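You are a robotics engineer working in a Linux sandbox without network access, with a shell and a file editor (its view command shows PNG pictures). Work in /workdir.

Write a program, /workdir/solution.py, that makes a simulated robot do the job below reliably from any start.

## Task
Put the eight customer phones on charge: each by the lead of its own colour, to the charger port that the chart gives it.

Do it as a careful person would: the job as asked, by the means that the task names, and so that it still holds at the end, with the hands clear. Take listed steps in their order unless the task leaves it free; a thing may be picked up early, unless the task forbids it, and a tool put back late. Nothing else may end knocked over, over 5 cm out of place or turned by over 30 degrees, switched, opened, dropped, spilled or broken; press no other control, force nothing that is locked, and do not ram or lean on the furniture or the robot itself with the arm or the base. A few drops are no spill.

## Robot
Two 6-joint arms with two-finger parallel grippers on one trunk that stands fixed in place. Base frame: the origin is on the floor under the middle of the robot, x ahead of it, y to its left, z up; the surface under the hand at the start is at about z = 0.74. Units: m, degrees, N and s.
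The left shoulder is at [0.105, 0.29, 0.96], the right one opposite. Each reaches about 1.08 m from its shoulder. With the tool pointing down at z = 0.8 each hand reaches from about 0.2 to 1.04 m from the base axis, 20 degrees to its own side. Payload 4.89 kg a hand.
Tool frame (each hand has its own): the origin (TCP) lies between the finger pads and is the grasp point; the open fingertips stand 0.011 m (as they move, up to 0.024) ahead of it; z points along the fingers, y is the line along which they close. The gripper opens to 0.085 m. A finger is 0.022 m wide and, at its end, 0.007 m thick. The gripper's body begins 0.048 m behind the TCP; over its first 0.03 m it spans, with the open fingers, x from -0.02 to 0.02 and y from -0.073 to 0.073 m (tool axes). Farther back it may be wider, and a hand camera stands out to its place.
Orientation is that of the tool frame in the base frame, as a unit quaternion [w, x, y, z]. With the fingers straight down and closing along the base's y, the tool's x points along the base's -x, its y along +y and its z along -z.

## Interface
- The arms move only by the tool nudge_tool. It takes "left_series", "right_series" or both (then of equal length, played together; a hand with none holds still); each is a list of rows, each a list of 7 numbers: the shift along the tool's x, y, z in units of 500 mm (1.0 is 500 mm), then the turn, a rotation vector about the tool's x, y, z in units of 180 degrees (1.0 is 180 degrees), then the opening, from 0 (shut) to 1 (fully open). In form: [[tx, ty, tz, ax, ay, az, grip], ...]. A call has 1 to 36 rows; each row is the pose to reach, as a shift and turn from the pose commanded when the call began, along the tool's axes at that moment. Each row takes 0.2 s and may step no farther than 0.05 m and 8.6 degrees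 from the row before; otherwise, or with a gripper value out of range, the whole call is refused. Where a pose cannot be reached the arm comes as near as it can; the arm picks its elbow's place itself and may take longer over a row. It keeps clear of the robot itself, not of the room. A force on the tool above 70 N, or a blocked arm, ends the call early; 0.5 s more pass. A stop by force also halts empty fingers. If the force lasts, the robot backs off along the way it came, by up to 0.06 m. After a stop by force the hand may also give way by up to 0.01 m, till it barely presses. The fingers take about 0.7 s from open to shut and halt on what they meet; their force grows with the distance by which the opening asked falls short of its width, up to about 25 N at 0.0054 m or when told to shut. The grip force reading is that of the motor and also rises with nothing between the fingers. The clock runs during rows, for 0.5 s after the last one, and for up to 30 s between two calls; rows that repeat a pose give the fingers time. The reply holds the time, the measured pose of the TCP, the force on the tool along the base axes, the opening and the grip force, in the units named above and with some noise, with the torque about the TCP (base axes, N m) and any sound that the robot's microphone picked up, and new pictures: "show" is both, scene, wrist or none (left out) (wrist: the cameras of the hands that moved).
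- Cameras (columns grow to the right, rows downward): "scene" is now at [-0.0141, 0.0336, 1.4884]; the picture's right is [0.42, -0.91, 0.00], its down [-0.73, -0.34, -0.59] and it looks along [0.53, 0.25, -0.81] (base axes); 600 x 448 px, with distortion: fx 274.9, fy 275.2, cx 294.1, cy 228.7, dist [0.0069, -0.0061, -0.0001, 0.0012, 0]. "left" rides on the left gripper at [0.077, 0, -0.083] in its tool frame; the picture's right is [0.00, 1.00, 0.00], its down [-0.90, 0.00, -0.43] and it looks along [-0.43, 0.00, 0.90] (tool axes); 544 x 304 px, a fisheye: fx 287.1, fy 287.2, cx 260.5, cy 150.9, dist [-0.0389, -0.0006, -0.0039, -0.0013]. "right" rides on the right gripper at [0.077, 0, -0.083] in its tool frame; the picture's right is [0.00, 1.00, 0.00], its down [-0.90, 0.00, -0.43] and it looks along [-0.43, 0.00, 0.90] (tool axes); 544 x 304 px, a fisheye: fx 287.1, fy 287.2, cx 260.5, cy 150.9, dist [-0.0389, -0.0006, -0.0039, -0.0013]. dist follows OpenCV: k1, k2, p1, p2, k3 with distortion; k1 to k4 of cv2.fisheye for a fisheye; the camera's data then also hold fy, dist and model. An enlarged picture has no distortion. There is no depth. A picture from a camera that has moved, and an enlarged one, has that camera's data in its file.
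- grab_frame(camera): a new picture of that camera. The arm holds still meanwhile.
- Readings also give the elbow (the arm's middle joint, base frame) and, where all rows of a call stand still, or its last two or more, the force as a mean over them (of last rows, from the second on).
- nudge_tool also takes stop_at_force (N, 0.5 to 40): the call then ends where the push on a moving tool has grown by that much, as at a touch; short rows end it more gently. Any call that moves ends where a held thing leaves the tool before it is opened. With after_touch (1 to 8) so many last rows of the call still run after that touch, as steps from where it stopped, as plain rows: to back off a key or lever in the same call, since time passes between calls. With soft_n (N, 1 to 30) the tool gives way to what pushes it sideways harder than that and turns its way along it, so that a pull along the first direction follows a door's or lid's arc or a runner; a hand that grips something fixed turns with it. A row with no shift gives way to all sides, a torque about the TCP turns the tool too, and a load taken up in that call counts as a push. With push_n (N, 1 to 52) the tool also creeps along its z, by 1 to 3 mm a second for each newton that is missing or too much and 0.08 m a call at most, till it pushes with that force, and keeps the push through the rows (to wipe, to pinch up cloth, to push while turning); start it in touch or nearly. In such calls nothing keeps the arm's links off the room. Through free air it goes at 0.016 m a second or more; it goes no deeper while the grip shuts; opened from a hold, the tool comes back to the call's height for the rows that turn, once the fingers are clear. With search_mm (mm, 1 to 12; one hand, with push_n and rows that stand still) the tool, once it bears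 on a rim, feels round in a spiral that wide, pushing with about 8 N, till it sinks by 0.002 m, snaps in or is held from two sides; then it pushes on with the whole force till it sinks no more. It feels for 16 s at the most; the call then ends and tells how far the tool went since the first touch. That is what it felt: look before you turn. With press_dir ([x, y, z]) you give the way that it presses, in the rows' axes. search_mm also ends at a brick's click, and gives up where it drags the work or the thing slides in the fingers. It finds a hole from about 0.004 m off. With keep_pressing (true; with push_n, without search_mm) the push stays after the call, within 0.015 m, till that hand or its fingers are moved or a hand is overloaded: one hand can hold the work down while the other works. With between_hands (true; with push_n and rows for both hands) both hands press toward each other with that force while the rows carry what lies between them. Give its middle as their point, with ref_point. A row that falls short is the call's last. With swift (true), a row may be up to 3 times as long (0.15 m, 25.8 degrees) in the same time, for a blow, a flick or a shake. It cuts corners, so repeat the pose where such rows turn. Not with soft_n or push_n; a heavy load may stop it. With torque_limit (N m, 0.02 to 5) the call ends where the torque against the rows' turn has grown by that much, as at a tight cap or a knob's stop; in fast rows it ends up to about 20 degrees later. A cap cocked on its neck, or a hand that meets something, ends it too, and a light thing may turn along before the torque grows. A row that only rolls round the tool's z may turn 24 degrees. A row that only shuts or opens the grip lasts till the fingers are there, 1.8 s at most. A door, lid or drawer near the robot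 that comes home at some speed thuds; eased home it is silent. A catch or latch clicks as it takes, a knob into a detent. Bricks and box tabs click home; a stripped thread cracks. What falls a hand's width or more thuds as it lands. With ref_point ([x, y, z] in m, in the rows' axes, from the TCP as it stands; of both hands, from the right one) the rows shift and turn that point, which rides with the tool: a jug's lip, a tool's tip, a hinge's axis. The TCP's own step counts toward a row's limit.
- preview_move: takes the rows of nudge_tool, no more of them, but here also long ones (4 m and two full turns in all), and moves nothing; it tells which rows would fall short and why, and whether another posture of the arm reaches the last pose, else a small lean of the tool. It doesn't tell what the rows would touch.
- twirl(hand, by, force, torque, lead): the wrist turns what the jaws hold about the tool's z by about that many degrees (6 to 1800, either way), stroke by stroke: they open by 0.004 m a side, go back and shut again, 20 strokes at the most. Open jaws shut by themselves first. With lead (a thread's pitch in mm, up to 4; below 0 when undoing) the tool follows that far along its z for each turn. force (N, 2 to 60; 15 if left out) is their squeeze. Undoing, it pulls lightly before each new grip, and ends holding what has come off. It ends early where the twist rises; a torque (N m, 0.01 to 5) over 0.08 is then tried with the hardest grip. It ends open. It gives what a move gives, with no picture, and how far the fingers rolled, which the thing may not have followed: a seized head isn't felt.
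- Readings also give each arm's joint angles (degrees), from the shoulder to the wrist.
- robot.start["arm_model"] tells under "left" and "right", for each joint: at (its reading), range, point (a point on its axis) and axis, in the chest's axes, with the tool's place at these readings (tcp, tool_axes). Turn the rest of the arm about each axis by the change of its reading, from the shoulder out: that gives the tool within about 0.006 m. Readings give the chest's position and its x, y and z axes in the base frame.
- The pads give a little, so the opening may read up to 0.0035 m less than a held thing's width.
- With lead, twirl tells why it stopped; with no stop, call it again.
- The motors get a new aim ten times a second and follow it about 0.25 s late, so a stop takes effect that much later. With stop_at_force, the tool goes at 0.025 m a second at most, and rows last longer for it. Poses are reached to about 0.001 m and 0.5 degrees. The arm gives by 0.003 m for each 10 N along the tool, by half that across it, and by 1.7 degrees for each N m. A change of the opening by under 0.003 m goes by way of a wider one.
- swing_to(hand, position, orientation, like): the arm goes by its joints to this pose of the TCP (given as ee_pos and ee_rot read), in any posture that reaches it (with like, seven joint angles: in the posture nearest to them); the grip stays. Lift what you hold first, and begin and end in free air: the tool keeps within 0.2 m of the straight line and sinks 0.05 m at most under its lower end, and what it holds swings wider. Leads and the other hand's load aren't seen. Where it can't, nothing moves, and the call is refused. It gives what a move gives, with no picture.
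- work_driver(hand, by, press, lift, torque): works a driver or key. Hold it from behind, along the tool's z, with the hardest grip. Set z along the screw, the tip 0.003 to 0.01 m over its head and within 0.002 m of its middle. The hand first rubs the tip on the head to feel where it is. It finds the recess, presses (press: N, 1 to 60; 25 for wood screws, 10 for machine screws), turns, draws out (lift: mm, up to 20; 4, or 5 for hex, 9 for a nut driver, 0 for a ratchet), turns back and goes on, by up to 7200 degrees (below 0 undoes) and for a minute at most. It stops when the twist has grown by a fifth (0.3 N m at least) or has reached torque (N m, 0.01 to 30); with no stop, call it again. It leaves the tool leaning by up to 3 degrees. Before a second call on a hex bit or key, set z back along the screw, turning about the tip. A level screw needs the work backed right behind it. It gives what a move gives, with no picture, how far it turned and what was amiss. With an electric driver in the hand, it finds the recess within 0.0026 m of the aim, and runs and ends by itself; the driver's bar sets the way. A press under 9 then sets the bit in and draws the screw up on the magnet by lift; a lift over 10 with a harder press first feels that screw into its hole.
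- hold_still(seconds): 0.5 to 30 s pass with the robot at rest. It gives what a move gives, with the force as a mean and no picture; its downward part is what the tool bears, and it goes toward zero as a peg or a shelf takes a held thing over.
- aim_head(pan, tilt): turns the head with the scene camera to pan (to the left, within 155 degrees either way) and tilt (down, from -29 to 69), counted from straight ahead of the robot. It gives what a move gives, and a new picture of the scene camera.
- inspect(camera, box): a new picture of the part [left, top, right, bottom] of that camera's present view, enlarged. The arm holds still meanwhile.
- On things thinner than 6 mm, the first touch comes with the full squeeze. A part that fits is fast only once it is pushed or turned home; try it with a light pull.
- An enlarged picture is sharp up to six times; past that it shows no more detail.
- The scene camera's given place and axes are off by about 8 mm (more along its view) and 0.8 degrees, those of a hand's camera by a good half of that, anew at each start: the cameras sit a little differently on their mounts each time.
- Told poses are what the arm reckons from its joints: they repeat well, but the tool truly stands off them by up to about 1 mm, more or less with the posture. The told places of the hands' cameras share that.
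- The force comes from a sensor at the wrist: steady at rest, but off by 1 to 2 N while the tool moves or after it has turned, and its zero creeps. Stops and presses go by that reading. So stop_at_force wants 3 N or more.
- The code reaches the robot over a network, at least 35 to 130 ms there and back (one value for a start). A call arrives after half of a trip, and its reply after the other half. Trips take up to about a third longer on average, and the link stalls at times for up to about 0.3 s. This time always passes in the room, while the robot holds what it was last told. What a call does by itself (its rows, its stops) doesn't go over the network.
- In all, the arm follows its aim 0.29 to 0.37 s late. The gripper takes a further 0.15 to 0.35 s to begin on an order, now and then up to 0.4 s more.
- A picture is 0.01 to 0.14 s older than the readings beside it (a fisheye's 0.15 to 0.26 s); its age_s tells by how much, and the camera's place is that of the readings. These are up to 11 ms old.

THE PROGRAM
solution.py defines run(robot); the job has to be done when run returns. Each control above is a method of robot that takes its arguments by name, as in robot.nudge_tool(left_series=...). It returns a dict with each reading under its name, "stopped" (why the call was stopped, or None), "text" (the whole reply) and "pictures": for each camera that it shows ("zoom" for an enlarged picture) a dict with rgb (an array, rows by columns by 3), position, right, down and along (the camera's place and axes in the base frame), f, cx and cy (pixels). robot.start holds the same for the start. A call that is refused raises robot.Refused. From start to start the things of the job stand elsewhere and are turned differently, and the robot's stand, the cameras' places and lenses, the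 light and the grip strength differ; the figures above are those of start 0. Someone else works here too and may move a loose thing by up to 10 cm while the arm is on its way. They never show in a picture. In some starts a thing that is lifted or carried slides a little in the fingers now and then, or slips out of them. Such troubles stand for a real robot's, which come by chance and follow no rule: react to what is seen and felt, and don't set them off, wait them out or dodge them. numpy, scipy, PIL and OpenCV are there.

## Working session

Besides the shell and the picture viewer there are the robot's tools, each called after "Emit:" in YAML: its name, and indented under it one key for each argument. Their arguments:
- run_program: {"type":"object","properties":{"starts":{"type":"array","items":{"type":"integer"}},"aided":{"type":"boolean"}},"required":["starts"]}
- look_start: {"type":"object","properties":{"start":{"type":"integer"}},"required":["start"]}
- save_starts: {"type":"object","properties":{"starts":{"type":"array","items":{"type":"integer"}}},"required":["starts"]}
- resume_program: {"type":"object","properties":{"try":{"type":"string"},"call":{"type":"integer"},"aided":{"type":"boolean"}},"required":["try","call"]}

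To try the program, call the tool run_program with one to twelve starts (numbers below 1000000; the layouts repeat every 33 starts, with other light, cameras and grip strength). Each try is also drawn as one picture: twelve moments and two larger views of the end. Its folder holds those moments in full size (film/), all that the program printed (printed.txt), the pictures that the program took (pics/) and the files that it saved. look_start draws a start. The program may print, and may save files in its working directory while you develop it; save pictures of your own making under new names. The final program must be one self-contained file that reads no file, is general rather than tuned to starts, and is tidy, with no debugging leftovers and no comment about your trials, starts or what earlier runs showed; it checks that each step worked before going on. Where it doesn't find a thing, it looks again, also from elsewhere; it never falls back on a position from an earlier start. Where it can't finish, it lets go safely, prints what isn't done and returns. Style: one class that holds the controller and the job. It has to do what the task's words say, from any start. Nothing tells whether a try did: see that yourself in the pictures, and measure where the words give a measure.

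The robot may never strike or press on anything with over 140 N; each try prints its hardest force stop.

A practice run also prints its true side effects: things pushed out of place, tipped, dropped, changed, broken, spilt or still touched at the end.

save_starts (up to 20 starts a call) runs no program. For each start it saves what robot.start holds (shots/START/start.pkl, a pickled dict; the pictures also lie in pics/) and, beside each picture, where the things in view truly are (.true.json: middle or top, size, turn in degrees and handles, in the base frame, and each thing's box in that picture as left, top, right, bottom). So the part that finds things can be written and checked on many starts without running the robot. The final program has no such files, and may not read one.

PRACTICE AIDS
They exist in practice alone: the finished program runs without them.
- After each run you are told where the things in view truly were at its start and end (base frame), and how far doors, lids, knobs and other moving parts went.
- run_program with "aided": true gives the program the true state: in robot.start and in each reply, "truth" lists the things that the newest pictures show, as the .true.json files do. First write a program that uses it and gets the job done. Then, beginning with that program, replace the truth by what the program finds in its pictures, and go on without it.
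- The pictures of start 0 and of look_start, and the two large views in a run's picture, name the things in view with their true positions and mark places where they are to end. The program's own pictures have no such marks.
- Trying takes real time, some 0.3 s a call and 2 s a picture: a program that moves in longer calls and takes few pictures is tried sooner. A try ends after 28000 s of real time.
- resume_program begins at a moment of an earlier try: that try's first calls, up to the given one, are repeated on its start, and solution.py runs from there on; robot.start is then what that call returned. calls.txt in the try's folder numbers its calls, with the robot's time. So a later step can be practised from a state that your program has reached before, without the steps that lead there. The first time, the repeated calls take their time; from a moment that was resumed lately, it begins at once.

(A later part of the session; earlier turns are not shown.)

View /workdir/tmp/a.png

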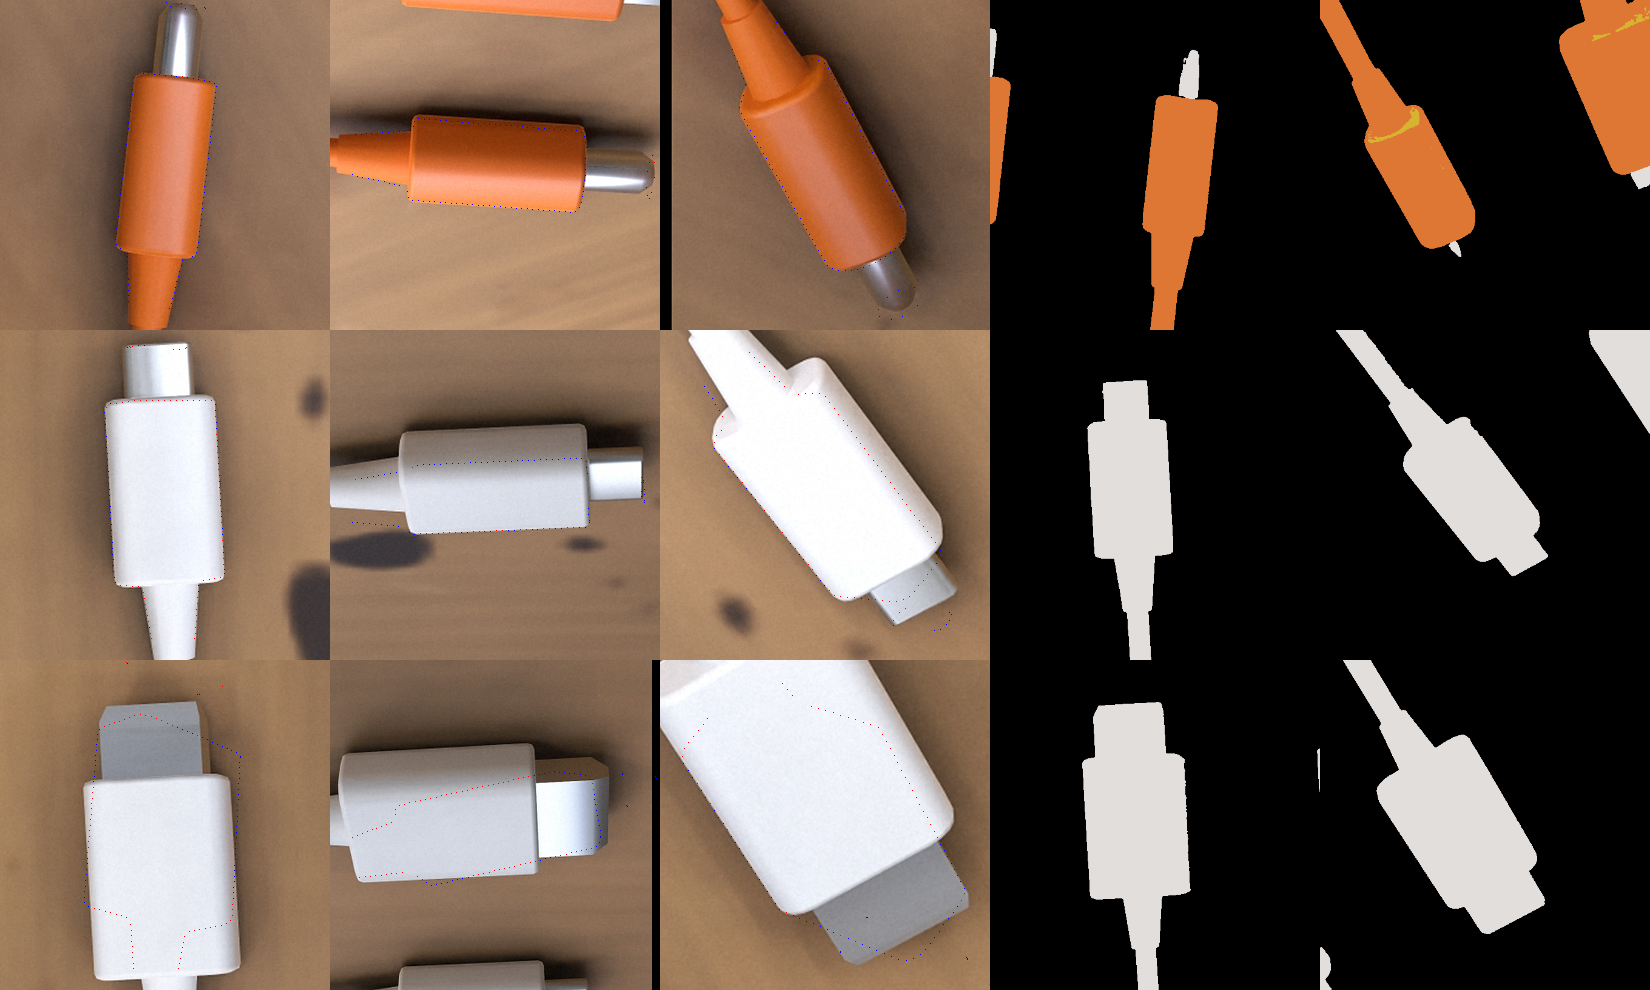

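```bash
cd /workdir; ls; ls src tmp runs; wc -l src/*.py tmp/*.py; cat src/a_geom.py
```

```text
pics
runs
shots
solution.py
src
start0
tmp
runs:
003_start0
004_start0
004_start1
004_start10
004_start11
004_start2
004_start3
004_start4
004_start5
004_start6
004_start7
004_start8
004_start9
005_start0
006_start0
007_start0

src:
a_geom.py
b_vis.py
c_plug.py

tmp:
a.png
b.png
ba.py
ba2.py
base.py
dv.py
kin.py
lib.py
mont.py
pm.py
rect.py
t1.py
t2.py
  218 src/a_geom.py
   92 src/b_vis.py
  173 src/c_plug.py
   46 tmp/ba.py
   38 tmp/ba2.py
   36 tmp/base.py
   11 tmp/dv.py
   33 tmp/kin.py
   87 tmp/lib.py
   12 tmp/mont.py
    5 tmp/pm.py
   19 tmp/rect.py
   24 tmp/t1.py
   33 tmp/t2.py
  827 total
"""Puts eight phones on charge, each by its own lead, to the port that the chart names."""
from itertools import product
from types import SimpleNamespace as Record

import cv2
import numpy as np
from scipy import ndimage
from scipy.optimize import least_squares, linear_sum_assignment
from scipy.spatial import cKDTree
from scipy.spatial.transform import Rotation

HANDS = ("left", "right")
UP = np.array([0.0, 0.0, 1.0])
MM = 0.001

# The charging station in its own frame: the origin is on the desk under the middle of the
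# row of ports, x runs toward the rack, y to the left. Boxes are (x0, x1, y0, y1, z0, z1).
DESK_HEIGHT = 0.74
PORTS = np.array([[0.0, 0.105 - 0.030 * i, 0.062] for i in range(8)])
LAMPS = PORTS + [0.017, 0.0, -0.0004]
SLOTS = np.array([[0.110, 0.119 - 0.034 * i, 0.0] for i in range(8)])
CHARGER = (-0.026, 0.026, -0.128, 0.128, 0.0, 0.062)
RACK = (0.063, 0.157, -0.146, 0.146, 0.0, 0.050)
CHART = (0.305, 0.6, -0.22, 0.22, 0.0, 0.42)
FURNITURE = (
    (-2.0, 2.0, 0.378, 2.0, -1.0, 2.0),         # side wall
    (0.41, 2.0, -2.0, 2.0, -1.0, 2.0),          # back wall with its socket
    (-0.08, 0.5, -0.56, -0.42, 0.0, 0.11),      # someone else's small parts
    (-0.08, 0.5, -2.0, -0.55, 0.0, 0.36),       # someone else's tall parts
    (-0.012, 0.012, -0.144, 0.144, 0.0, 0.008),  # the charger's lugs
    CHART, CHARGER, RACK)

# Plugs in their own frame: the origin is the middle of the body's front face, x runs toward
# the metal tip, y along the wide side.
PLUGS = {
    "usb": Record(length=23 * MM, width=17 * MM, thick=9 * MM, round=1.8 * MM,
                  tip=(9 * MM, 12 * MM, 4.5 * MM, 0.2 * MM)),
    "flat": Record(length=20 * MM, width=12.6 * MM, thick=7.6 * MM, round=2.0 * MM,
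                   tip=(6.5 * MM, 8.3 * MM, 2.6 * MM, 1.0 * MM)),
    "barrel": Record(length=22 * MM, width=10 * MM, thick=10 * MM, round=5 * MM,
                     tip=(9 * MM, 5.5 * MM, 5.5 * MM, 2.75 * MM)),
}
SLEEVE = Record(length=9 * MM, wide=3.2 * MM, narrow=2.3 * MM)
CABLE_RADIUS = 1.8 * MM

# For each colour: its look beside WOOD, its phone's plug, height and half width.
WOOD = (160, 122, 86)
COLOURS = {
    "red": Record(rgb=(205, 58, 52), plug="flat", height=0.1405, half=0.036),
    "blue": Record(rgb=(58, 100, 195), plug="flat", height=0.1445, half=0.036),
    "yellow": Record(rgb=(215, 180, 48), plug="barrel", height=0.1225, half=0.026),
    "green": Record(rgb=(55, 145, 72), plug="flat", height=0.1405, half=0.036),
    "white": Record(rgb=(225, 222, 220), plug="flat", height=0.1445, half=0.036),
    "orange": Record(rgb=(222, 118, 52), plug="barrel", height=0.1225, half=0.026),
    "purple": Record(rgb=(125, 70, 172), plug="flat", height=0.1405, half=0.036),
    "pink": Record(rgb=(232, 145, 180), plug="flat", height=0.1445, half=0.036),
}

# The right arm; the left one is its mirror image.
ARM_BASE = np.array([0.06, -0.42, 0.96])
UPPER_ARM, FOREARM, WRIST_SIDE, WRIST_AHEAD, TOOL_LENGTH = 0.425, 0.392, 0.134, 0.1, 0.2421
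JOINT_LOW = np.radians([-165, -90, 9, -60, 18, -171])
JOINT_HIGH = np.radians([165, 108, 158, 268, 162, 171])
MIRROR = np.diag([1.0, -1.0, 1.0])
FINGERS_DOWN = np.diag([-1.0, 1.0, -1.0])
FULL_OPENING = 0.085
FINGER_TIP, FINGER_HALF = 0.0227, 0.011


# ---------------------------------------------------------------- geometry and kinematics

def unit(v):
    return v / np.linalg.norm(v, axis=-1, keepdims=True)


def spin(axis, angle):
    """Rotation matrices about a coordinate axis, by angles in radians."""
    angle = np.asarray(angle, float)
    i, j = (axis + 1) % 3, (axis + 2) % 3
    rot = np.zeros(angle.shape + (3, 3))
    rot[..., axis, axis] = 1
    rot[..., i, i] = rot[..., j, j] = np.cos(angle)
    rot[..., j, i] = np.sin(angle)
    rot[..., i, j] = -np.sin(angle)
    return rot


def turned(yaw=0.0, pitch=0.0, roll=0.0):
    return spin(2, np.radians(yaw)) @ spin(1, np.radians(pitch)) @ spin(0, np.radians(roll))


def pose(place=(0, 0, 0), rot=np.eye(3)):
    place, rot = np.asarray(place, float), np.asarray(rot, float)
    frame = np.zeros(np.broadcast_shapes(place.shape[:-1], rot.shape[:-2]) + (4, 4))
    frame[..., :3, :3], frame[..., :3, 3], frame[..., 3, 3] = rot, place, 1
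    return frame


def twist(six):
    """The pose given by a shift and a rotation vector."""
    six = np.asarray(six, float)
    return pose(six[..., :3], Rotation.from_rotvec(six[..., 3:]).as_matrix())


def shifted(frame, by):
    return pose(by) @ frame


def into(frame, points):
    """Outer points in the frame's own coordinates."""
    return (np.asarray(points) - frame[:3, 3]) @ frame[:3, :3]


def out_of(frame, points):
    return np.asarray(points) @ frame[:3, :3].T + frame[:3, 3]


def apart(a, b):
    """The distance and the angle (degrees) between two poses."""
    turn = Rotation.from_matrix(a[:3, :3].T @ b[:3, :3]).magnitude()
    return np.linalg.norm(a[:3, 3] - b[:3, 3]), np.degrees(turn)


def straight(a, b, step=0.01, step_angle=2.0):
    """Poses along the straight way from a to b, without a."""
    distance, angle = apart(a, b)
    count = int(np.ceil(max(distance / step, angle / step_angle, 1)))
    share = np.arange(1, count + 1)[:, None] / count
    turn = Rotation.from_matrix(a[:3, :3].T @ b[:3, :3]).as_rotvec()
    return pose(a[:3, 3] + share * (b[:3, 3] - a[:3, 3]),
                a[:3, :3] @ Rotation.from_rotvec(share * turn).as_matrix())


def forward(hand, joints):
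    q1, q2, q3, q4, q5, q6 = np.moveaxis(joints, -1, 0)
    nod = q2 + q3 - q4
    wrist = np.stack([
        UPPER_ARM * np.sin(q2) + FOREARM * np.sin(q2 + q3) + WRIST_AHEAD * np.cos(nod),
        np.full_like(q1, WRIST_SIDE),
        UPPER_ARM * np.cos(q2) + FOREARM * np.cos(q2 + q3) - WRIST_AHEAD * np.sin(nod)], -1)
    rot = spin(2, q1) @ spin(1, nod) @ spin(0, np.pi / 2 - q5) @ FINGERS_DOWN @ spin(2, q6)
    place = ARM_BASE + (spin(2, q1) @ wrist[..., None])[..., 0] + TOOL_LENGTH * rot[..., 2]
    return pose(place @ MIRROR, MIRROR @ rot @ MIRROR) if hand == "left" else pose(place, rot)


def inverse(hand, frames):
    """Joint angles for tool poses, elbow up and wrist unflipped; NaN where out of reach."""
    place, rot = frames[..., :3, 3], frames[..., :3, :3]
    if hand == "left":
        place, rot = place @ MIRROR, MIRROR @ rot @ MIRROR
    x, y, z = np.moveaxis(place - TOOL_LENGTH * rot[..., 2] - ARM_BASE, -1, 0)
    with np.errstate(invalid="ignore"):
        q1 = np.arctan2(y, x) - np.arcsin(WRIST_SIDE / np.hypot(x, y))
        rot = spin(2, -q1) @ rot
        lean, nod = np.arcsin(rot[..., 1, 2]), np.arctan2(-rot[..., 0, 2], -rot[..., 2, 2])
        roll = FINGERS_DOWN @ spin(0, -lean) @ spin(1, -nod) @ rot
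        out = np.sqrt(x * x + y * y - WRIST_SIDE ** 2) - WRIST_AHEAD * np.cos(nod)
        up = z + WRIST_AHEAD * np.sin(nod)
        q3 = np.arccos((out ** 2 + up ** 2 - UPPER_ARM ** 2 - FOREARM ** 2)
                       / (2 * UPPER_ARM * FOREARM))
        q2 = (np.arctan2(out, up)
              - np.arctan2(FOREARM * np.sin(q3), UPPER_ARM + FOREARM * np.cos(q3)))
        joints = np.stack([q1, q2, q3, q2 + q3 - nod, np.pi / 2 - lean,
                           np.arctan2(roll[..., 1, 0], roll[..., 0, 0])], -1)
        joints[~((joints > JOINT_LOW) & (joints < JOINT_HIGH)).all(-1)] = np.nan
    return joints


def tool_balls(opening):
    """Balls (x, y, z, radius) that cover the gripper and its camera; 12 for the pads first."""
    half = opening / 2
    balls = [(x, side * (half + 0.0035), z, 0.0045)
             for x, side, z in product((-0.007, 0.007), (-1, 1), (0.0185, 0.004, -0.010))]
    for side in (-1, 1):
        balls += [(0, side * (half + 0.017), -0.026, 0.016),
                  (0, side * (0.040 + half / 3), -0.048, 0.019),
                  (0, side * 0.056, -0.068, 0.020), (0, side * 0.020, -0.060, 0.021),
                  (0, side * 0.022, -0.088, 0.028)]
    balls += [(0, 0, z, 0.041) for z in (-0.108, -0.135, -0.165, -0.195, -0.225)]
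    balls += [(0, 0, -0.255, 0.050), (0.083, 0, -0.094, 0.020), (0.055, 0, -0.108, 0.012),
              (-0.042, 0, -0.085, 0.021), (-0.042, 0, -0.100, 0.021)]
    return np.array(balls)


def arm_balls(hand, joints):
    """Balls that cover the arm's links: 8 for the wrist first. Gives centres and radii."""
    q1, q2, q3, q4 = np.moveaxis(joints[..., :4], -1, 0)
    base = spin(2, q1)
    side = base[..., 1]
    upper, fore, ahead = ((base @ spin(1, q))[..., 2]
                          for q in (q2, q2 + q3, q2 + q3 - q4 + np.pi / 2))
    elbow = UPPER_ARM * upper + 0.007 * side
    wrist = elbow + FOREARM * fore
    balls = [(wrist + s * side, 0.044) for s in (-0.018, 0.02, 0.055, 0.09)]
    balls += [(wrist + 0.127 * side + s * ahead, 0.044) for s in (-0.018, 0.02, 0.05, 0.08)]
    balls += [(elbow + s * fore, 0.044) for s in np.linspace(0.06, 0.35, 7)]
    balls += [(elbow + s * side, 0.062) for s in (0.015, 0.08, 0.145)]
    balls += [(0.138 * side + s * upper, 0.062) for s in np.linspace(0, 0.36, 6)]
    balls += [(0.07 * side, 0.065)] + [(0 * side - s * UP, 0.075) for s in (0, 0.07, 0.14)]
    centres = np.stack([centre for centre, _ in balls], -2) + ARM_BASE
    return centres @ MIRROR if hand == "left" else centres, np.array([r for _, r in balls])


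def box_distance(points, boxes):
    """The distance from each point to the nearest of the boxes, negative inside."""
    boxes = np.asarray(boxes)
    gap = np.maximum(boxes[:, ::2] - points[..., None, :], points[..., None, :] - boxes[:, 1::2])
    return (np.linalg.norm(np.maximum(gap, 0), axis=-1) + np.minimum(gap.max(-1), 0)).min(-1)


def box_corners(box):
    return np.array(list(product(box[0:2], box[2:4], box[4:6])))


def grid(*axes):
    return np.stack(np.meshgrid(*axes, indexing="ij"), -1).reshape(-1, len(axes))
```

```bash
cd /workdir; cat src/b_vis.py; cat src/c_plug.py
```

```text
# ---------------------------------------------------------------- pictures

def project(view, points):
    local = into(view.frame, points)
    return view.centre + view.f * local[..., :2] / np.maximum(local[..., 2:], 0.005)


def on_level(view, pixels, height):
    """Where the rays through these pixels meet a level plane."""
    flat = (np.asarray(pixels, float) - view.centre) / view.f
    rays = np.concatenate([flat, np.ones_like(flat[..., :1])], -1) @ view.frame[:3, :3].T
    return view.frame[:3, 3] + rays * (height - view.frame[2, 3]) / np.minimum(rays[..., 2:], -0.01)


def sample(image, pixels, outside=0.0):
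    """The image's values at pixel positions of any shape."""
    flat = np.asarray(pixels, np.float32).reshape(-1, 2)
    padded = np.resize(flat, (-(-len(flat) // 512), 512, 2))
    values = cv2.remap(image, padded, None, cv2.INTER_LINEAR, borderValue=(outside,) * 4)
    return values.reshape(-1, *image.shape[2:])[:len(flat)].reshape(
        np.shape(pixels)[:-1] + image.shape[2:])


def in_picture(view, pixels, margin=2):
    size = np.array(view.rgb.shape[1::-1])
    return ((pixels > margin) & (pixels < size - 1 - margin)).all(-1)


def tint(rgb):
    """Logarithmic colour: red against green, blue against green, and brightness."""
    log = np.log(np.asarray(rgb, np.float32) + 8)
    return np.stack([log[..., 0] - log[..., 1], log[..., 2] - log[..., 1], log.mean(-1)], -1)


def find_station(view):
    """The station's rough pose: a grey box on bare wood with a row of gaudy phones behind."""
    colours = tint(cv2.GaussianBlur(view.rgb, (0, 0), 1.0))
    desk = project(view, grid(np.linspace(0.4, 0.6, 20), np.linspace(-0.3, 0.5, 40), [DESK_HEIGHT]))
    off = colours - np.median(sample(colours, desk[in_picture(view, desk)]), 0)
    unlike_wood = np.linalg.norm(off[..., :2], axis=-1)
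    unlike_grey = np.linalg.norm(off[..., :2] + tint(WOOD)[:2], axis=-1)
    along = np.linspace(-0.12, 0.12, 25)
    features = (
        (np.clip(-off[..., 2] / 0.6, 0, 1), grid([-0.026], along, [0.008, 0.025, 0.055])),
        (np.clip((unlike_wood - unlike_grey) / 0.2, 0, 1), grid([-0.015, 0.015], along, [0.062])),
        (np.clip(np.minimum(unlike_wood, unlike_grey) / 0.4, 0, 1),
         grid([0.078, 0.11], along, [0.12, 0.14])),
        (np.clip(1 - unlike_wood / 0.3, 0, 1), grid([-0.045, -0.06], along, [0.0])),
        (np.clip(1 - unlike_wood / 0.3, 0, 1), grid([-0.026], [-0.15, 0.145], [0.02, 0.04, 0.06])))
    places = grid(np.arange(0.35, 0.9, 0.005), np.arange(-0.2, 0.55, 0.005), [DESK_HEIGHT])
    best, found = 0.0, None
    for yaw in range(-12, 13, 3):
        score = sum(sample(image.astype(np.float32),
                           project(view, places[:, None] + points @ turned(yaw).T)).mean(1)
                    for image, points in features) / len(features)
        if score.max() > best:
            best, found = score.max(), pose(places[score.argmax()], turned(yaw))
    return found, best


def find_lamps(view, height):
    """The pixels of all small bright green dots."""
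    size = view.f * 0.0028 / np.linalg.norm(
        on_level(view, np.array(view.rgb.shape[1::-1]) / 2, height) - view.frame[:3, 3])
    reach = int(max(5, size * 1.2))
    smooth = cv2.GaussianBlur(view.rgb, (0, 0), reach / 5)
    green = smooth[..., 1] - (smooth[..., 0] + smooth[..., 2]) / 2
    kernel = np.ones((2 * reach + 1,) * 2, np.uint8)
    dots = cv2.morphologyEx(green, cv2.MORPH_TOPHAT, kernel)
    found = []
    for row, col in zip(*np.nonzero((dots == cv2.dilate(dots, kernel)) & (dots > 12) & (green > 8))):
        patch = dots[max(row - reach, 0):row + reach + 1, max(col - reach, 0):col + reach + 1]
        if patch.shape != kernel.shape:
            continue
        patch = np.clip(patch - 0.4 * dots[row, col], 0, None)
        if not (patch[[0, -1]].any() or patch[:, [0, -1]].any()):
            found.append(np.array(ndimage.center_of_mass(patch))[::-1] + [col - reach, row - reach])
    return np.array(found).reshape(-1, 2)


def match_lamp_row(view, pixels, rough):
    """The station's pose from a picture that shows all eight lamps, or None."""
    points = on_level(view, pixels, rough[2, 3] + LAMPS[0, 2])
    for first, last in product(points, points):
        row = first - last
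        if abs(np.linalg.norm(row) - 0.21) < 0.012 and unit(row) @ rough[:3, 1] > 0.9:
            if cKDTree(points).query(np.linspace(first, last, 8))[0].max() < 0.003:
                rot = spin(2, np.arctan2(-row[0], row[1]))
                return pose((first + last) / 2 - rot @ LAMPS.mean(0), rot)
    return None


def colour_table():
    """Sample tints, taken against the wood, with their labels: 0 for the background."""
    def light(rgb):
        return (np.array(rgb, float) / 255) ** 2.2

    wood, rows = light(WOOD), []
    for shade in (0.08, 0.15, 0.3, 0.5, 0.7, 1.0, 1.4):
        rows += [(0, shade * (light(rgb) + sheen)) for sheen in (0, 0.06)
                 for rgb in (WOOD, (160, 112, 76), (160, 124, 78), (138, 100, 76))]
    rows += [(0, light(np.array(cast) * grey)) for grey in (8, 20, 35, 55, 80, 105)
             for cast in ((1, 1, 1), (0.92, 1, 1.15), (1.15, 1, 0.88))]
    for label, colour in enumerate(COLOURS.values(), 1):
        rows += [(0, shade * (0.25 * light(colour.rgb) + 0.75 * wood)) for shade in (0.6, 1.0)]
        rows += [(label, shade * (share * light(colour.rgb) + (1 - share) * wood + sheen))
                 for shade, share, sheen in product((0.45, 0.7, 1, 1.4), (0.7, 1), (0, 0.05))]
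    tints = tint(255 * np.array([value for _, value in rows]) ** (1 / 2.2)) - tint(WOOD)
    cells = grid(*[np.arange(-TINT_CELLS, TINT_CELLS) + 0.5] * 3) * TINT_STEP
    nearest = cKDTree(tints * [1, 1, 0.5]).query(cells * [1, 1, 0.5])[1]
    return np.array([label for label, _ in rows], np.uint8)[nearest].reshape((2 * TINT_CELLS,) * 3)


TINT_CELLS, TINT_STEP = 40, np.array([0.04, 0.04, 0.06])


def label_colours(view, table, wood):
    """For each pixel the number of its lead colour, from 1, or 0."""
    tints = tint(cv2.GaussianBlur(view.rgb, (0, 0), 0.8))
    for reach in (0.3, 0.2, 0.15):
        like = np.linalg.norm(tints[..., :2] - wood[:2], axis=-1) < reach
        like &= tints[..., 2] > np.percentile(tints[..., 2], 75) - 0.7
        if like.mean() < 0.02:
            return np.zeros(like.shape, np.uint8)
        wood = np.median(tints[like], 0)
    small = cv2.resize(np.dstack([(tints - wood) * like[..., None], like]).astype(np.float32),
                       (32, 32), interpolation=cv2.INTER_AREA)
    small = cv2.GaussianBlur(small, (0, 0), 2.5)
    tints -= wood + cv2.resize(small[..., :3] / (small[..., 3:] + 0.01), like.shape[::-1])
    cells = np.clip(np.floor(tints / TINT_STEP) + TINT_CELLS, 0, 2 * TINT_CELLS - 1).astype(int)
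    return cv2.medianBlur(table[cells[..., 0], cells[..., 1], cells[..., 2]], 3)


def ring(x, width, thick, corner):
    """Points round a rounded rectangle that stands across the plug at x."""
    angle = np.radians(np.arange(0, 360, 90)[:, None] + np.linspace(0.01, 89.99, 7)).ravel()
    cos, sin = np.cos(angle), np.sin(angle)
    return np.stack([np.full_like(cos, x), np.sign(cos) * (width / 2 - corner) + corner * cos,
                     np.sign(sin) * (thick / 2 - corner) + corner * sin], -1)


def plug_parts(shape):
    """The corner points of the body, the sleeve, the first bit of cable and the metal tip."""
    def rod(*stations):
        return np.vstack([ring(x, 2 * r, 2 * r, r) for x, r in stations])

    bevel, end = 0.5 * MM, -shape.length - SLEEVE.length
    body = np.vstack([ring(x, shape.width - 2 * cut, shape.thick - 2 * cut, shape.round - cut)
                      for x, cut in ((0, bevel), (-bevel, 0),
                                     (bevel - shape.length, 0), (-shape.length, bevel))])
    return (body, rod((-shape.length, SLEEVE.wide), (end, SLEEVE.narrow)),
            rod((end + MM, 2 * CABLE_RADIUS), (end - 8 * MM, 2 * CABLE_RADIUS)),
            np.vstack([ring(x, *shape.tip[1:]) for x in (0, shape.tip[0])]))


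def plug_outline(view, shape, frame):
    """Points of the plug (own frame) on its coloured outline, and outward normals in pixels."""
    parts = plug_parts(shape)
    pixels = [project(view, out_of(frame, part)).astype(np.float32) for part in parts]
    hulls = [cv2.convexHull(part, returnPoints=False)[:, 0] for part in pixels]
    eye = into(frame, view.frame[:3, 3])
    per_mm = view.f * MM / np.linalg.norm(eye)
    points, normals = [], []
    for own, others in ((0, (1, 2, 3) if eye[0] > 0 else (1, 2)), (1, (0, 2))):
        loop = np.append(hulls[own], hulls[own][0])
        sides = np.diff(pixels[own][loop], axis=0)
        run = np.append(0, np.cumsum(np.linalg.norm(sides, axis=1)))
        marks = np.arange(0.01, run[-1], 0.7 * per_mm)
        spots = np.stack([np.interp(marks, run, c) for c in parts[own][loop].T], -1)
        free = np.array([all(cv2.pointPolygonTest(pixels[k][hulls[k]], tuple(p), True) < -0.4 * per_mm
                             for k in others) for p in project(view, out_of(frame, spots))])
        points.append(spots[free])
        normals.append(unit(sides[np.searchsorted(run, marks[free]) - 1][:, ::-1] * [1, -1]))
    return np.vstack(points), np.vstack(normals)


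def plug_likeness(views, masks, shape, frames):
    """How well plug poses match the masks of its colour: 1 at best."""
    score, rim = 0.0, 1.3 * MM
    place, axis = frames[:, :3, 3], frames[:, :3, 0]
    for view, mask in zip(views, masks):
        sight = unit(place - view.frame[:3, 3])
        across = unit(np.cross(axis, sight))

        def reach(way):
            return (abs((way * frames[:, :3, 1]).sum(1)) * (shape.width / 2 - shape.round)
                    + abs((way * frames[:, :3, 2]).sum(1)) * (shape.thick / 2 - shape.round)
                    + shape.round)

        half, slant = reach(across), np.minimum(abs((axis * sight).sum(1)), 0.9)
        end = (reach(np.cross(axis, across)) * slant + rim) / np.sqrt(1 - slant ** 2)
        rear, zero = -shape.length, 0 * half
        stations = np.linspace(-rim, rear + rim, 5)
        inner = [(x + zero, s * (half - rim)) for x in stations for s in (-1, 0, 1)]
        inner += [(rear - x * MM + zero, zero) for x in (3, 5, 7, 9, 11)]
        outer = [(x + zero, s * (half + rim)) for x in stations for s in (-1, 1)]
        outer += [(end + x * MM, s * half) for x in (0, 3) for s in (-0.6, 0, 0.6)]
        outer += [(rear - end - x * MM, s * (SLEEVE.wide + rim) + zero)
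                  for x in (0, 4) for s in (-1, 1)]
        for sign, spots in ((1, inner), (-1, outer)):
            points = np.array([place + x[:, None] * axis + y[:, None] * across for x, y in spots])
            score = score + sign * sample(mask, project(view, points)).mean(0)
    return score / len(views)


def search_plug(views, masks, shape, guess, spread, random):
    """The best matching pose near a guess; spread is along and about the plug's own axes."""
    middle = pose([-shape.length / 2, 0, 0])
    best = (guess @ middle)[None]
    for scale in (1.0, 0.7, 0.5, 0.35, 0.25, 0.17, 0.1, 0.05):
        tries = best[random.integers(len(best), size=900)]
        tries = np.vstack([best, tries @ twist(random.normal(size=(900, 6)) * spread * scale)])
        score = plug_likeness(views, masks, shape, tries @ np.linalg.inv(middle))
        best = tries[np.argsort(-score)[:25]]
    return best[0] @ np.linalg.inv(middle), score.max()


def edge_offsets(view, pixels, normals, reach):
    """For each outline point, how far out the nearest strong edge lies and how strong it is."""
    steps = np.arange(-reach - 2, reach + 2.1, 0.5)
    along = normals[:, ::-1] * [1, -1]
    lines = pixels[:, None] + steps[:, None] * normals[:, None]
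    profile = sum(sample(view.rgb, lines + s * along[:, None]) for s in (-1.5, 0, 1.5)) / 3
    slope = ndimage.gaussian_filter1d(profile, 1.8, axis=1, order=1)
    grey = slope.mean(-1, keepdims=True)
    strength = np.linalg.norm(grey + 2 * (slope - grey), axis=-1)
    peaks = (strength[:, 1:-1] >= strength[:, :-2]) & (strength[:, 1:-1] > strength[:, 2:])
    pick = 1 + (peaks * np.sqrt(strength[:, 1:-1]) * np.exp(-(steps[1:-1] / reach) ** 2)).argmax(1)
    before, at, after = (strength[np.arange(len(pick)), pick + k] for k in (-1, 0, 1))
    fine = np.clip((after - before) / np.maximum(2 * at - before - after, 1e-6) / 2, -1, 1)
    return steps[pick] + 0.5 * fine, at * peaks.any(1)


def fit_plug(views, shape, guess, spread, reaches=(1.5, 0.9, 0.5, 0.35)):
    """Draws the plug's outline onto the edges. Gives the pose and the share that lies on one."""
    middle = pose([-shape.length / 2, 0, 0])

    def placed(six):
        return guess @ middle @ twist(six * spread) @ np.linalg.inv(middle)

    def misses(six):
        frame = placed(six)
        return np.concatenate([((project(view, out_of(frame, points)) - edge) * normals).sum(1)
                               for view, points, edge, normals in seen])

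    six = np.zeros(6)
    for reach in reaches:
        seen, weights, frame = [], [], placed(six)
        for view in views:
            points, normals = plug_outline(view, shape, frame)
            pixels = project(view, out_of(frame, points))
            per_mm = view.f * MM / np.linalg.norm(frame[:3, 3] - view.frame[:3, 3])
            offset, strength = edge_offsets(view, pixels, normals, max(reach * per_mm, 2.0))
            seen.append((view, points, pixels + offset[:, None] * normals, normals / per_mm))
            weights.append(np.minimum(strength / 4, 1) * in_picture(view, pixels, reach * per_mm + 3))
        weights = np.concatenate(weights)
        for _ in range(4):
            miss = misses(six)
            slopes = np.stack([misses(six + 0.01 * e) - miss for e in np.eye(6)], 1) / 0.01
            trust = weights / (1 + (miss / (0.2 * reach)) ** 2) / 0.2 ** 2
            six -= np.linalg.solve((slopes.T * trust) @ slopes + np.eye(6),
                                   (slopes.T * trust) @ miss + six)
    return placed(six), np.mean((abs(misses(six)) < 0.2) & (weights > 0.3))
```

```bash
cd /workdir; cat tmp/lib.py; cat tmp/dv.py; cat tmp/t2.py; cat tmp/mont.py; cat tmp/pm.py
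```

```text
import numpy as np, pickle, time
from scipy.spatial.transform import Rotation as Rot
def Rz(d): return Rot.from_euler('z',d,degrees=True).as_matrix()
def Ry(d): return Rot.from_euler('y',d,degrees=True).as_matrix()
def Rx(d): return Rot.from_euler('x',d,degrees=True).as_matrix()
DOWN=np.diag([-1.,1,-1])
class B:
    def __init__(s,robot):
        s.r=robot; s.last=robot.start; s.n=0
        s.grip={h:min(1,robot.start[h+'_gripper_width']/0.085) for h in ('left','right')}
        s.t0=time.time()
    def pose(s,h):
        q=s.last[h+'_ee_rot']; return np.array(s.last[h+'_ee_pos']),Rot.from_quat([*q[1:],q[0]]).as_matrix()
    def move(s,h,p=None,R=None,grip=None,step=0.04,hold=0,**kw):
        p0,R0=s.pose(h)
        p=p0 if p is None else np.array(p,float); R=R0 if R is None else R
        if grip is not None: s.grip[h]=grip
        d=R0.T@(p-p0); w=Rot.from_matrix(R0.T@R).as_rotvec()
        n=int(max(1,np.ceil(np.linalg.norm(d)/step),np.ceil(np.degrees(np.linalg.norm(w))/8)))
        rows=[[*(d*k/n/0.5),*(w*k/n/np.pi),s.grip[h]] for k in range(1,n+1)]
        rows+= [rows[-1]]*hold
        rows=[[float(x) for x in r] for r in rows]
        t=time.time(); c=s.last['clock']
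        s.last=s.r.nudge_tool(**{h+'_series':rows},**kw)
        p1,R1=s.pose(h)
        print('move',h,np.round(p,4),'err',np.round((p1-p)*1000,1),round(np.degrees(Rot.from_matrix(R1.T@R).magnitude()),2),'F',s.last[h+'_wrist_force'],'w',s.last[h+'_gripper_width'],s.last['stopped'],'sim',round(s.last['clock']-c,1),'real',round(time.time()-t,1),s.last[h+'_joint angles'])
        return s.last
    def save(s,name,pic):
        pickle.dump(pic,open(name+'.pkl','wb'))
    def grab(s,cam,name):
        t=time.time()
        r=s.r.grab_frame(camera=cam); pic=r['pictures'][cam]; s.save(name,pic); print('grab',name,round(time.time()-t,1)); return pic
    def zoom(s,cam,box,name):
        t=time.time()
        r=s.r.inspect(camera=cam,box=[int(b) for b in box]); pic=r['pictures']['zoom']; s.save(name,pic)
        return pic
MIR=np.diag([1.,-1,1]); BASE=np.array([0.06,-0.42,0.96])
def rot(ax,a):
    a=np.asarray(a,float); c,s=np.cos(a),np.sin(a); R=np.zeros(a.shape+(3,3)); i,j=(ax+1)%3,(ax+2)%3
    R[...,ax,ax]=1;R[...,i,i]=c;R[...,j,j]=c;R[...,i,j]=-s;R[...,j,i]=s; return R
def fk(h,q):
    q=np.asarray(q,float); q1,q2,q3,q4,q5,q6=np.moveaxis(q,-1,0); ph=q2+q3-q4
    w=np.stack([.425*np.sin(q2)+.392*np.sin(q2+q3)+.1*np.cos(ph),.134+0*q1,.425*np.cos(q2)+.392*np.cos(q2+q3)-.1*np.sin(ph)],-1)
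    R=rot(2,q1)@rot(1,ph)@rot(0,np.pi/2-q5)@DOWN@rot(2,q6)
    p=BASE+(rot(2,q1)@w[...,None])[...,0]+.2421*R[...,2]
    return (p@MIR,MIR@R@MIR) if h=='left' else (p,R)
def ik(h,p,R):
    p=np.asarray(p,float)
    if h=='left': p,R=p@MIR,MIR@R@MIR
    w=p-.2421*R[...,2]-BASE; r=np.hypot(w[...,0],w[...,1])
    with np.errstate(invalid='ignore'):
        q1=np.arctan2(w[...,1],w[...,0])-np.arcsin(.134/r)
        Q=rot(2,-q1)@R; z=Q[...,2]; be=np.arcsin(z[...,1]); ph=np.arctan2(-z[...,0],-z[...,2])
        T=DOWN@rot(0,-be)@rot(1,-ph)@Q; q6=np.arctan2(T[...,1,0],T[...,0,0])
        a=np.sqrt(r*r-.134**2)-.1*np.cos(ph); b=w[...,2]+.1*np.sin(ph)
        q3=np.arccos((a*a+b*b-.425**2-.392**2)/(2*.425*.392))
        q2=np.arctan2(a,b)-np.arctan2(.392*np.sin(q3),.425+.392*np.cos(q3))
    return np.stack([q1,q2,q3,q2+q3-ph,np.pi/2-be,q6],-1)
CAM=np.array([0.077,0,-0.083]); CA=np.array([-0.4297,0,0.903]); CD=np.array([-0.903,0,-0.4297])
def fish(d):
    x=d[1];y=d@CD;z=d@CA; r=np.hypot(x,y)+1e-12; t=np.arctan2(r,z); t=t*(1-0.0389*t*t-0.0006*t**4-0.0039*t**6-0.0013*t**8)
    return np.array([260.5+287.1*t*x/r,150.9+287.2*t*y/r])
def zoom_at(b,h,P,half,name):
    p,R=b.pose(h); uv=fish(R.T@(np.array(P)-p)-CAM)
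    uv=np.clip(uv,[half,half],[544-half,304-half])
    r=b.r.inspect(camera=h,box=[int(uv[0]-half),int(uv[1]-half),int(uv[0]+half),int(uv[1]+half)]); pic=r['pictures']['zoom']; pic['tp']=p; pic['tR']=R; pic['w']=b.last[h+'_gripper_width']; b.save(name,pic); return pic
def scene_at(b,P,half,name):
    c=b.scene; d=np.array(P)-c['position']; z=d@c['along']; u=c['cx']+c['f']*(d@c['right'])/z; v=c['cy']+c['f']*(d@c['down'])/z
    return b.zoom('scene',[u-half,v-half*.75,u+half,v+half*.75],name)
def tool(yaw,pitch): return Rz(yaw)@Ry(pitch)@DOWN
def pick(b,h,front,tdir,a,sA,w,name):
    t=np.array([np.cos(np.radians(tdir)),np.sin(np.radians(tdir)),0]); R=tool(tdir-180,90-a)
    A=np.array([front[0],front[1],0.7405])+sA*t
    p=A-R@np.array([-0.011,0,0.0225])
    print('q',np.degrees(ik(h,p,R)).round())
    b.move(h,p+[0,0,0.06],R,grip=(w+0.016)/0.085,hold=2)
    zoom_at(b,h,A,60,name+'a')
    b.move(h,p+[0,0,0.006],R,hold=1)
    b.move(h,p-[0,0,0.004],R,step=0.001,stop_at_force=3)
    zoom_at(b,h,A,60,name+'b')
    b.move(h,b.pose(h)[0]+[0,0,0.0008],grip=0.0,hold=4)
    print('grip',b.last[h+'_grip_force'])
    zoom_at(b,h,A,60,name+'c')
    p,R=b.pose(h)
    return R.T@(np.array(front)-p)
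def inhand(b,h,g,name):
    p,R=b.pose(h); return zoom_at(b,h,p+R@g,55,name)
import pickle,sys,time,glob
sys.path.insert(0,'/workdir/tmp'); from mont import mont
def V(p,x=np.zeros(6)): return Record(rgb=p['rgb'].astype(np.float32),f=p['f'],centre=np.array([p['cx'],p['cy']]),frame=pose(p['position'],np.array([p['right'],p['down'],p['along']]).T)@twist(x))
PAL=np.array([(0,0,0)]+[c.rgb for c in COLOURS.values()],np.uint8)
def draw(v,shape,F,size=330):
    im=v.rgb[...,::-1].astype(np.uint8).copy(); P,_=plug_outline(v,shape,F); px=project(v,out_of(F,P)); c=project(v,out_of(F,[-0.011,0,0])); h=max(np.abs(px-c).max()*1.15,30); k=size/2/h
    im=cv2.warpAffine(im,np.array([[k,0,size/2-k*c[0]],[0,k,size/2-k*c[1]]]),(size,size),flags=cv2.INTER_CUBIC)
    for q in np.vstack([px,project(v,out_of(F,plug_parts(shape)[3][28::3]))]):
        u,w=np.round((q-c)*k+size/2).astype(int)
        if 0<=u<size and 0<=w<size: im[w,u]=(255,0,0) if im[w,u,0]<150 else (0,0,255)
    return im
exec(''.join(open(f).read() for f in ['src/a_geom.py','src/b_vis.py','src/c_plug.py','tmp/dv.py']))
X=np.r_[np.array([3.908,0.046,1.531])/1000,np.radians([-0.0877,-0.1117,0.1144])]
L=lambda n,d='007':V(pickle.load(open(f'runs/{d}_start0/{n}.pkl','rb')),X)
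t=time.time(); table=colour_table(); print(time.time()-t); rnd=np.random.default_rng(0); ims=[]
for nm,kind,lab,g in [('o','barrel',6,pose([.585,.02,.745],turned(55))),('w','flat',5,pose([.398,.03,.744],turned(85))),('u','usb',5,pose([.36,.03,.7445],turned(93)))]:
    vs=[L(nm+str(k)) for k in range(3)]; sh=PLUGS[kind]; t=time.time()
    if nm=='u': vs+=[L('Aa'),L('Ab')]
    labs=[label_colours(v,table,tint(WOOD)) for v in vs]; ms=[cv2.GaussianBlur((l==lab).astype(np.float32),(0,0),7) for l in labs]; t1=time.time()
    sp=np.array([.004,.004,.004,.5,.2,.2])
    F,s=search_plug(vs,ms,sh,g,sp,rnd); t2=time.time(); F2,q=fit_plug(vs,sh,F,sp)
    e=lambda F:(F[:3,3].round(4),Rotation.from_matrix(F[:3,:3]).as_euler('ZYX',degrees=True).round(1))
    print(kind,e(F),round(s,2),e(F2),round(q,2),'t',np.diff([t,t1,t2,time.time()]).round(2))
    # dims
    keys=[(sh,'length'),(sh,'width'),(sh,'thick'),(sh,'round'),(SLEEVE,'wide'),(SLEEVE,'narrow')]
    def cost():
        G,_=fit_plug(vs,sh,F2,sp,(0.6,0.4)); c=[]
        for v in vs:
            P,N=plug_outline(v,sh,G); k=v.f*MM/np.linalg.norm(G[:3,3]-v.frame[:3,3]); o,_=edge_offsets(v,project(v,out_of(G,P)),N,0.6*k); c.append(np.minimum(abs(o/k),.4))
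        return np.concatenate(c).mean(),G
    best,F2=cost()
    for st in (.4,.2,.1,.1):
        for o,k in keys:
            if kind=='barrel' and k in('thick','round'): continue
            for d in (st,-st):
                while 1:
                    old=dict(vars(o)); setattr(o,k,old[k]+d*MM)
                    if kind=='barrel': sh.thick=sh.width; sh.round=sh.width/2
                    c,G=cost()
                    if c<best: best,F2=c,G
                    else: vars(o).update(old); break
    print(best.round(3),[round(getattr(o,k)*1000,2) for o,k in keys],e(F2))
    ims+=[draw(v,sh,F2) for v in vs[:3]]+[cv2.resize(PAL[labs[k]][...,::-1],(330,330)) for k in (0,2)]
mont(ims,'tmp/a.png',5,1)
import sys, cv2, numpy as np
def mont(files, out, cols=2, scale=1.0):
    ims=[cv2.imread(f) if isinstance(f,str) else f for f in files]
    ims=[cv2.resize(i,None,fx=scale,fy=scale,interpolation=cv2.INTER_CUBIC if scale>1 else cv2.INTER_AREA) for i in ims]
    h=max(i.shape[0] for i in ims); w=max(i.shape[1] for i in ims)
    rows=(len(ims)+cols-1)//cols
    o=np.zeros((rows*h,cols*w,3),np.uint8)
    for k,i in enumerate(ims):
        r,c=divmod(k,cols); o[r*h:r*h+i.shape[0],c*w:c*w+i.shape[1]]=i
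    cv2.imwrite(out,o)
if __name__=='__main__':
    mont(sys.argv[4:],sys.argv[1],int(sys.argv[2]),float(sys.argv[3]))
import sys,pickle,cv2
sys.path.insert(0,'/workdir/tmp')
from mont import mont
d=sys.argv[4]
mont([pickle.load(open(f'{d}/{n}.pkl','rb'))['rgb'][...,::-1].copy() for n in sys.argv[5:]],sys.argv[1],int(sys.argv[2]),float(sys.argv[3]))
```

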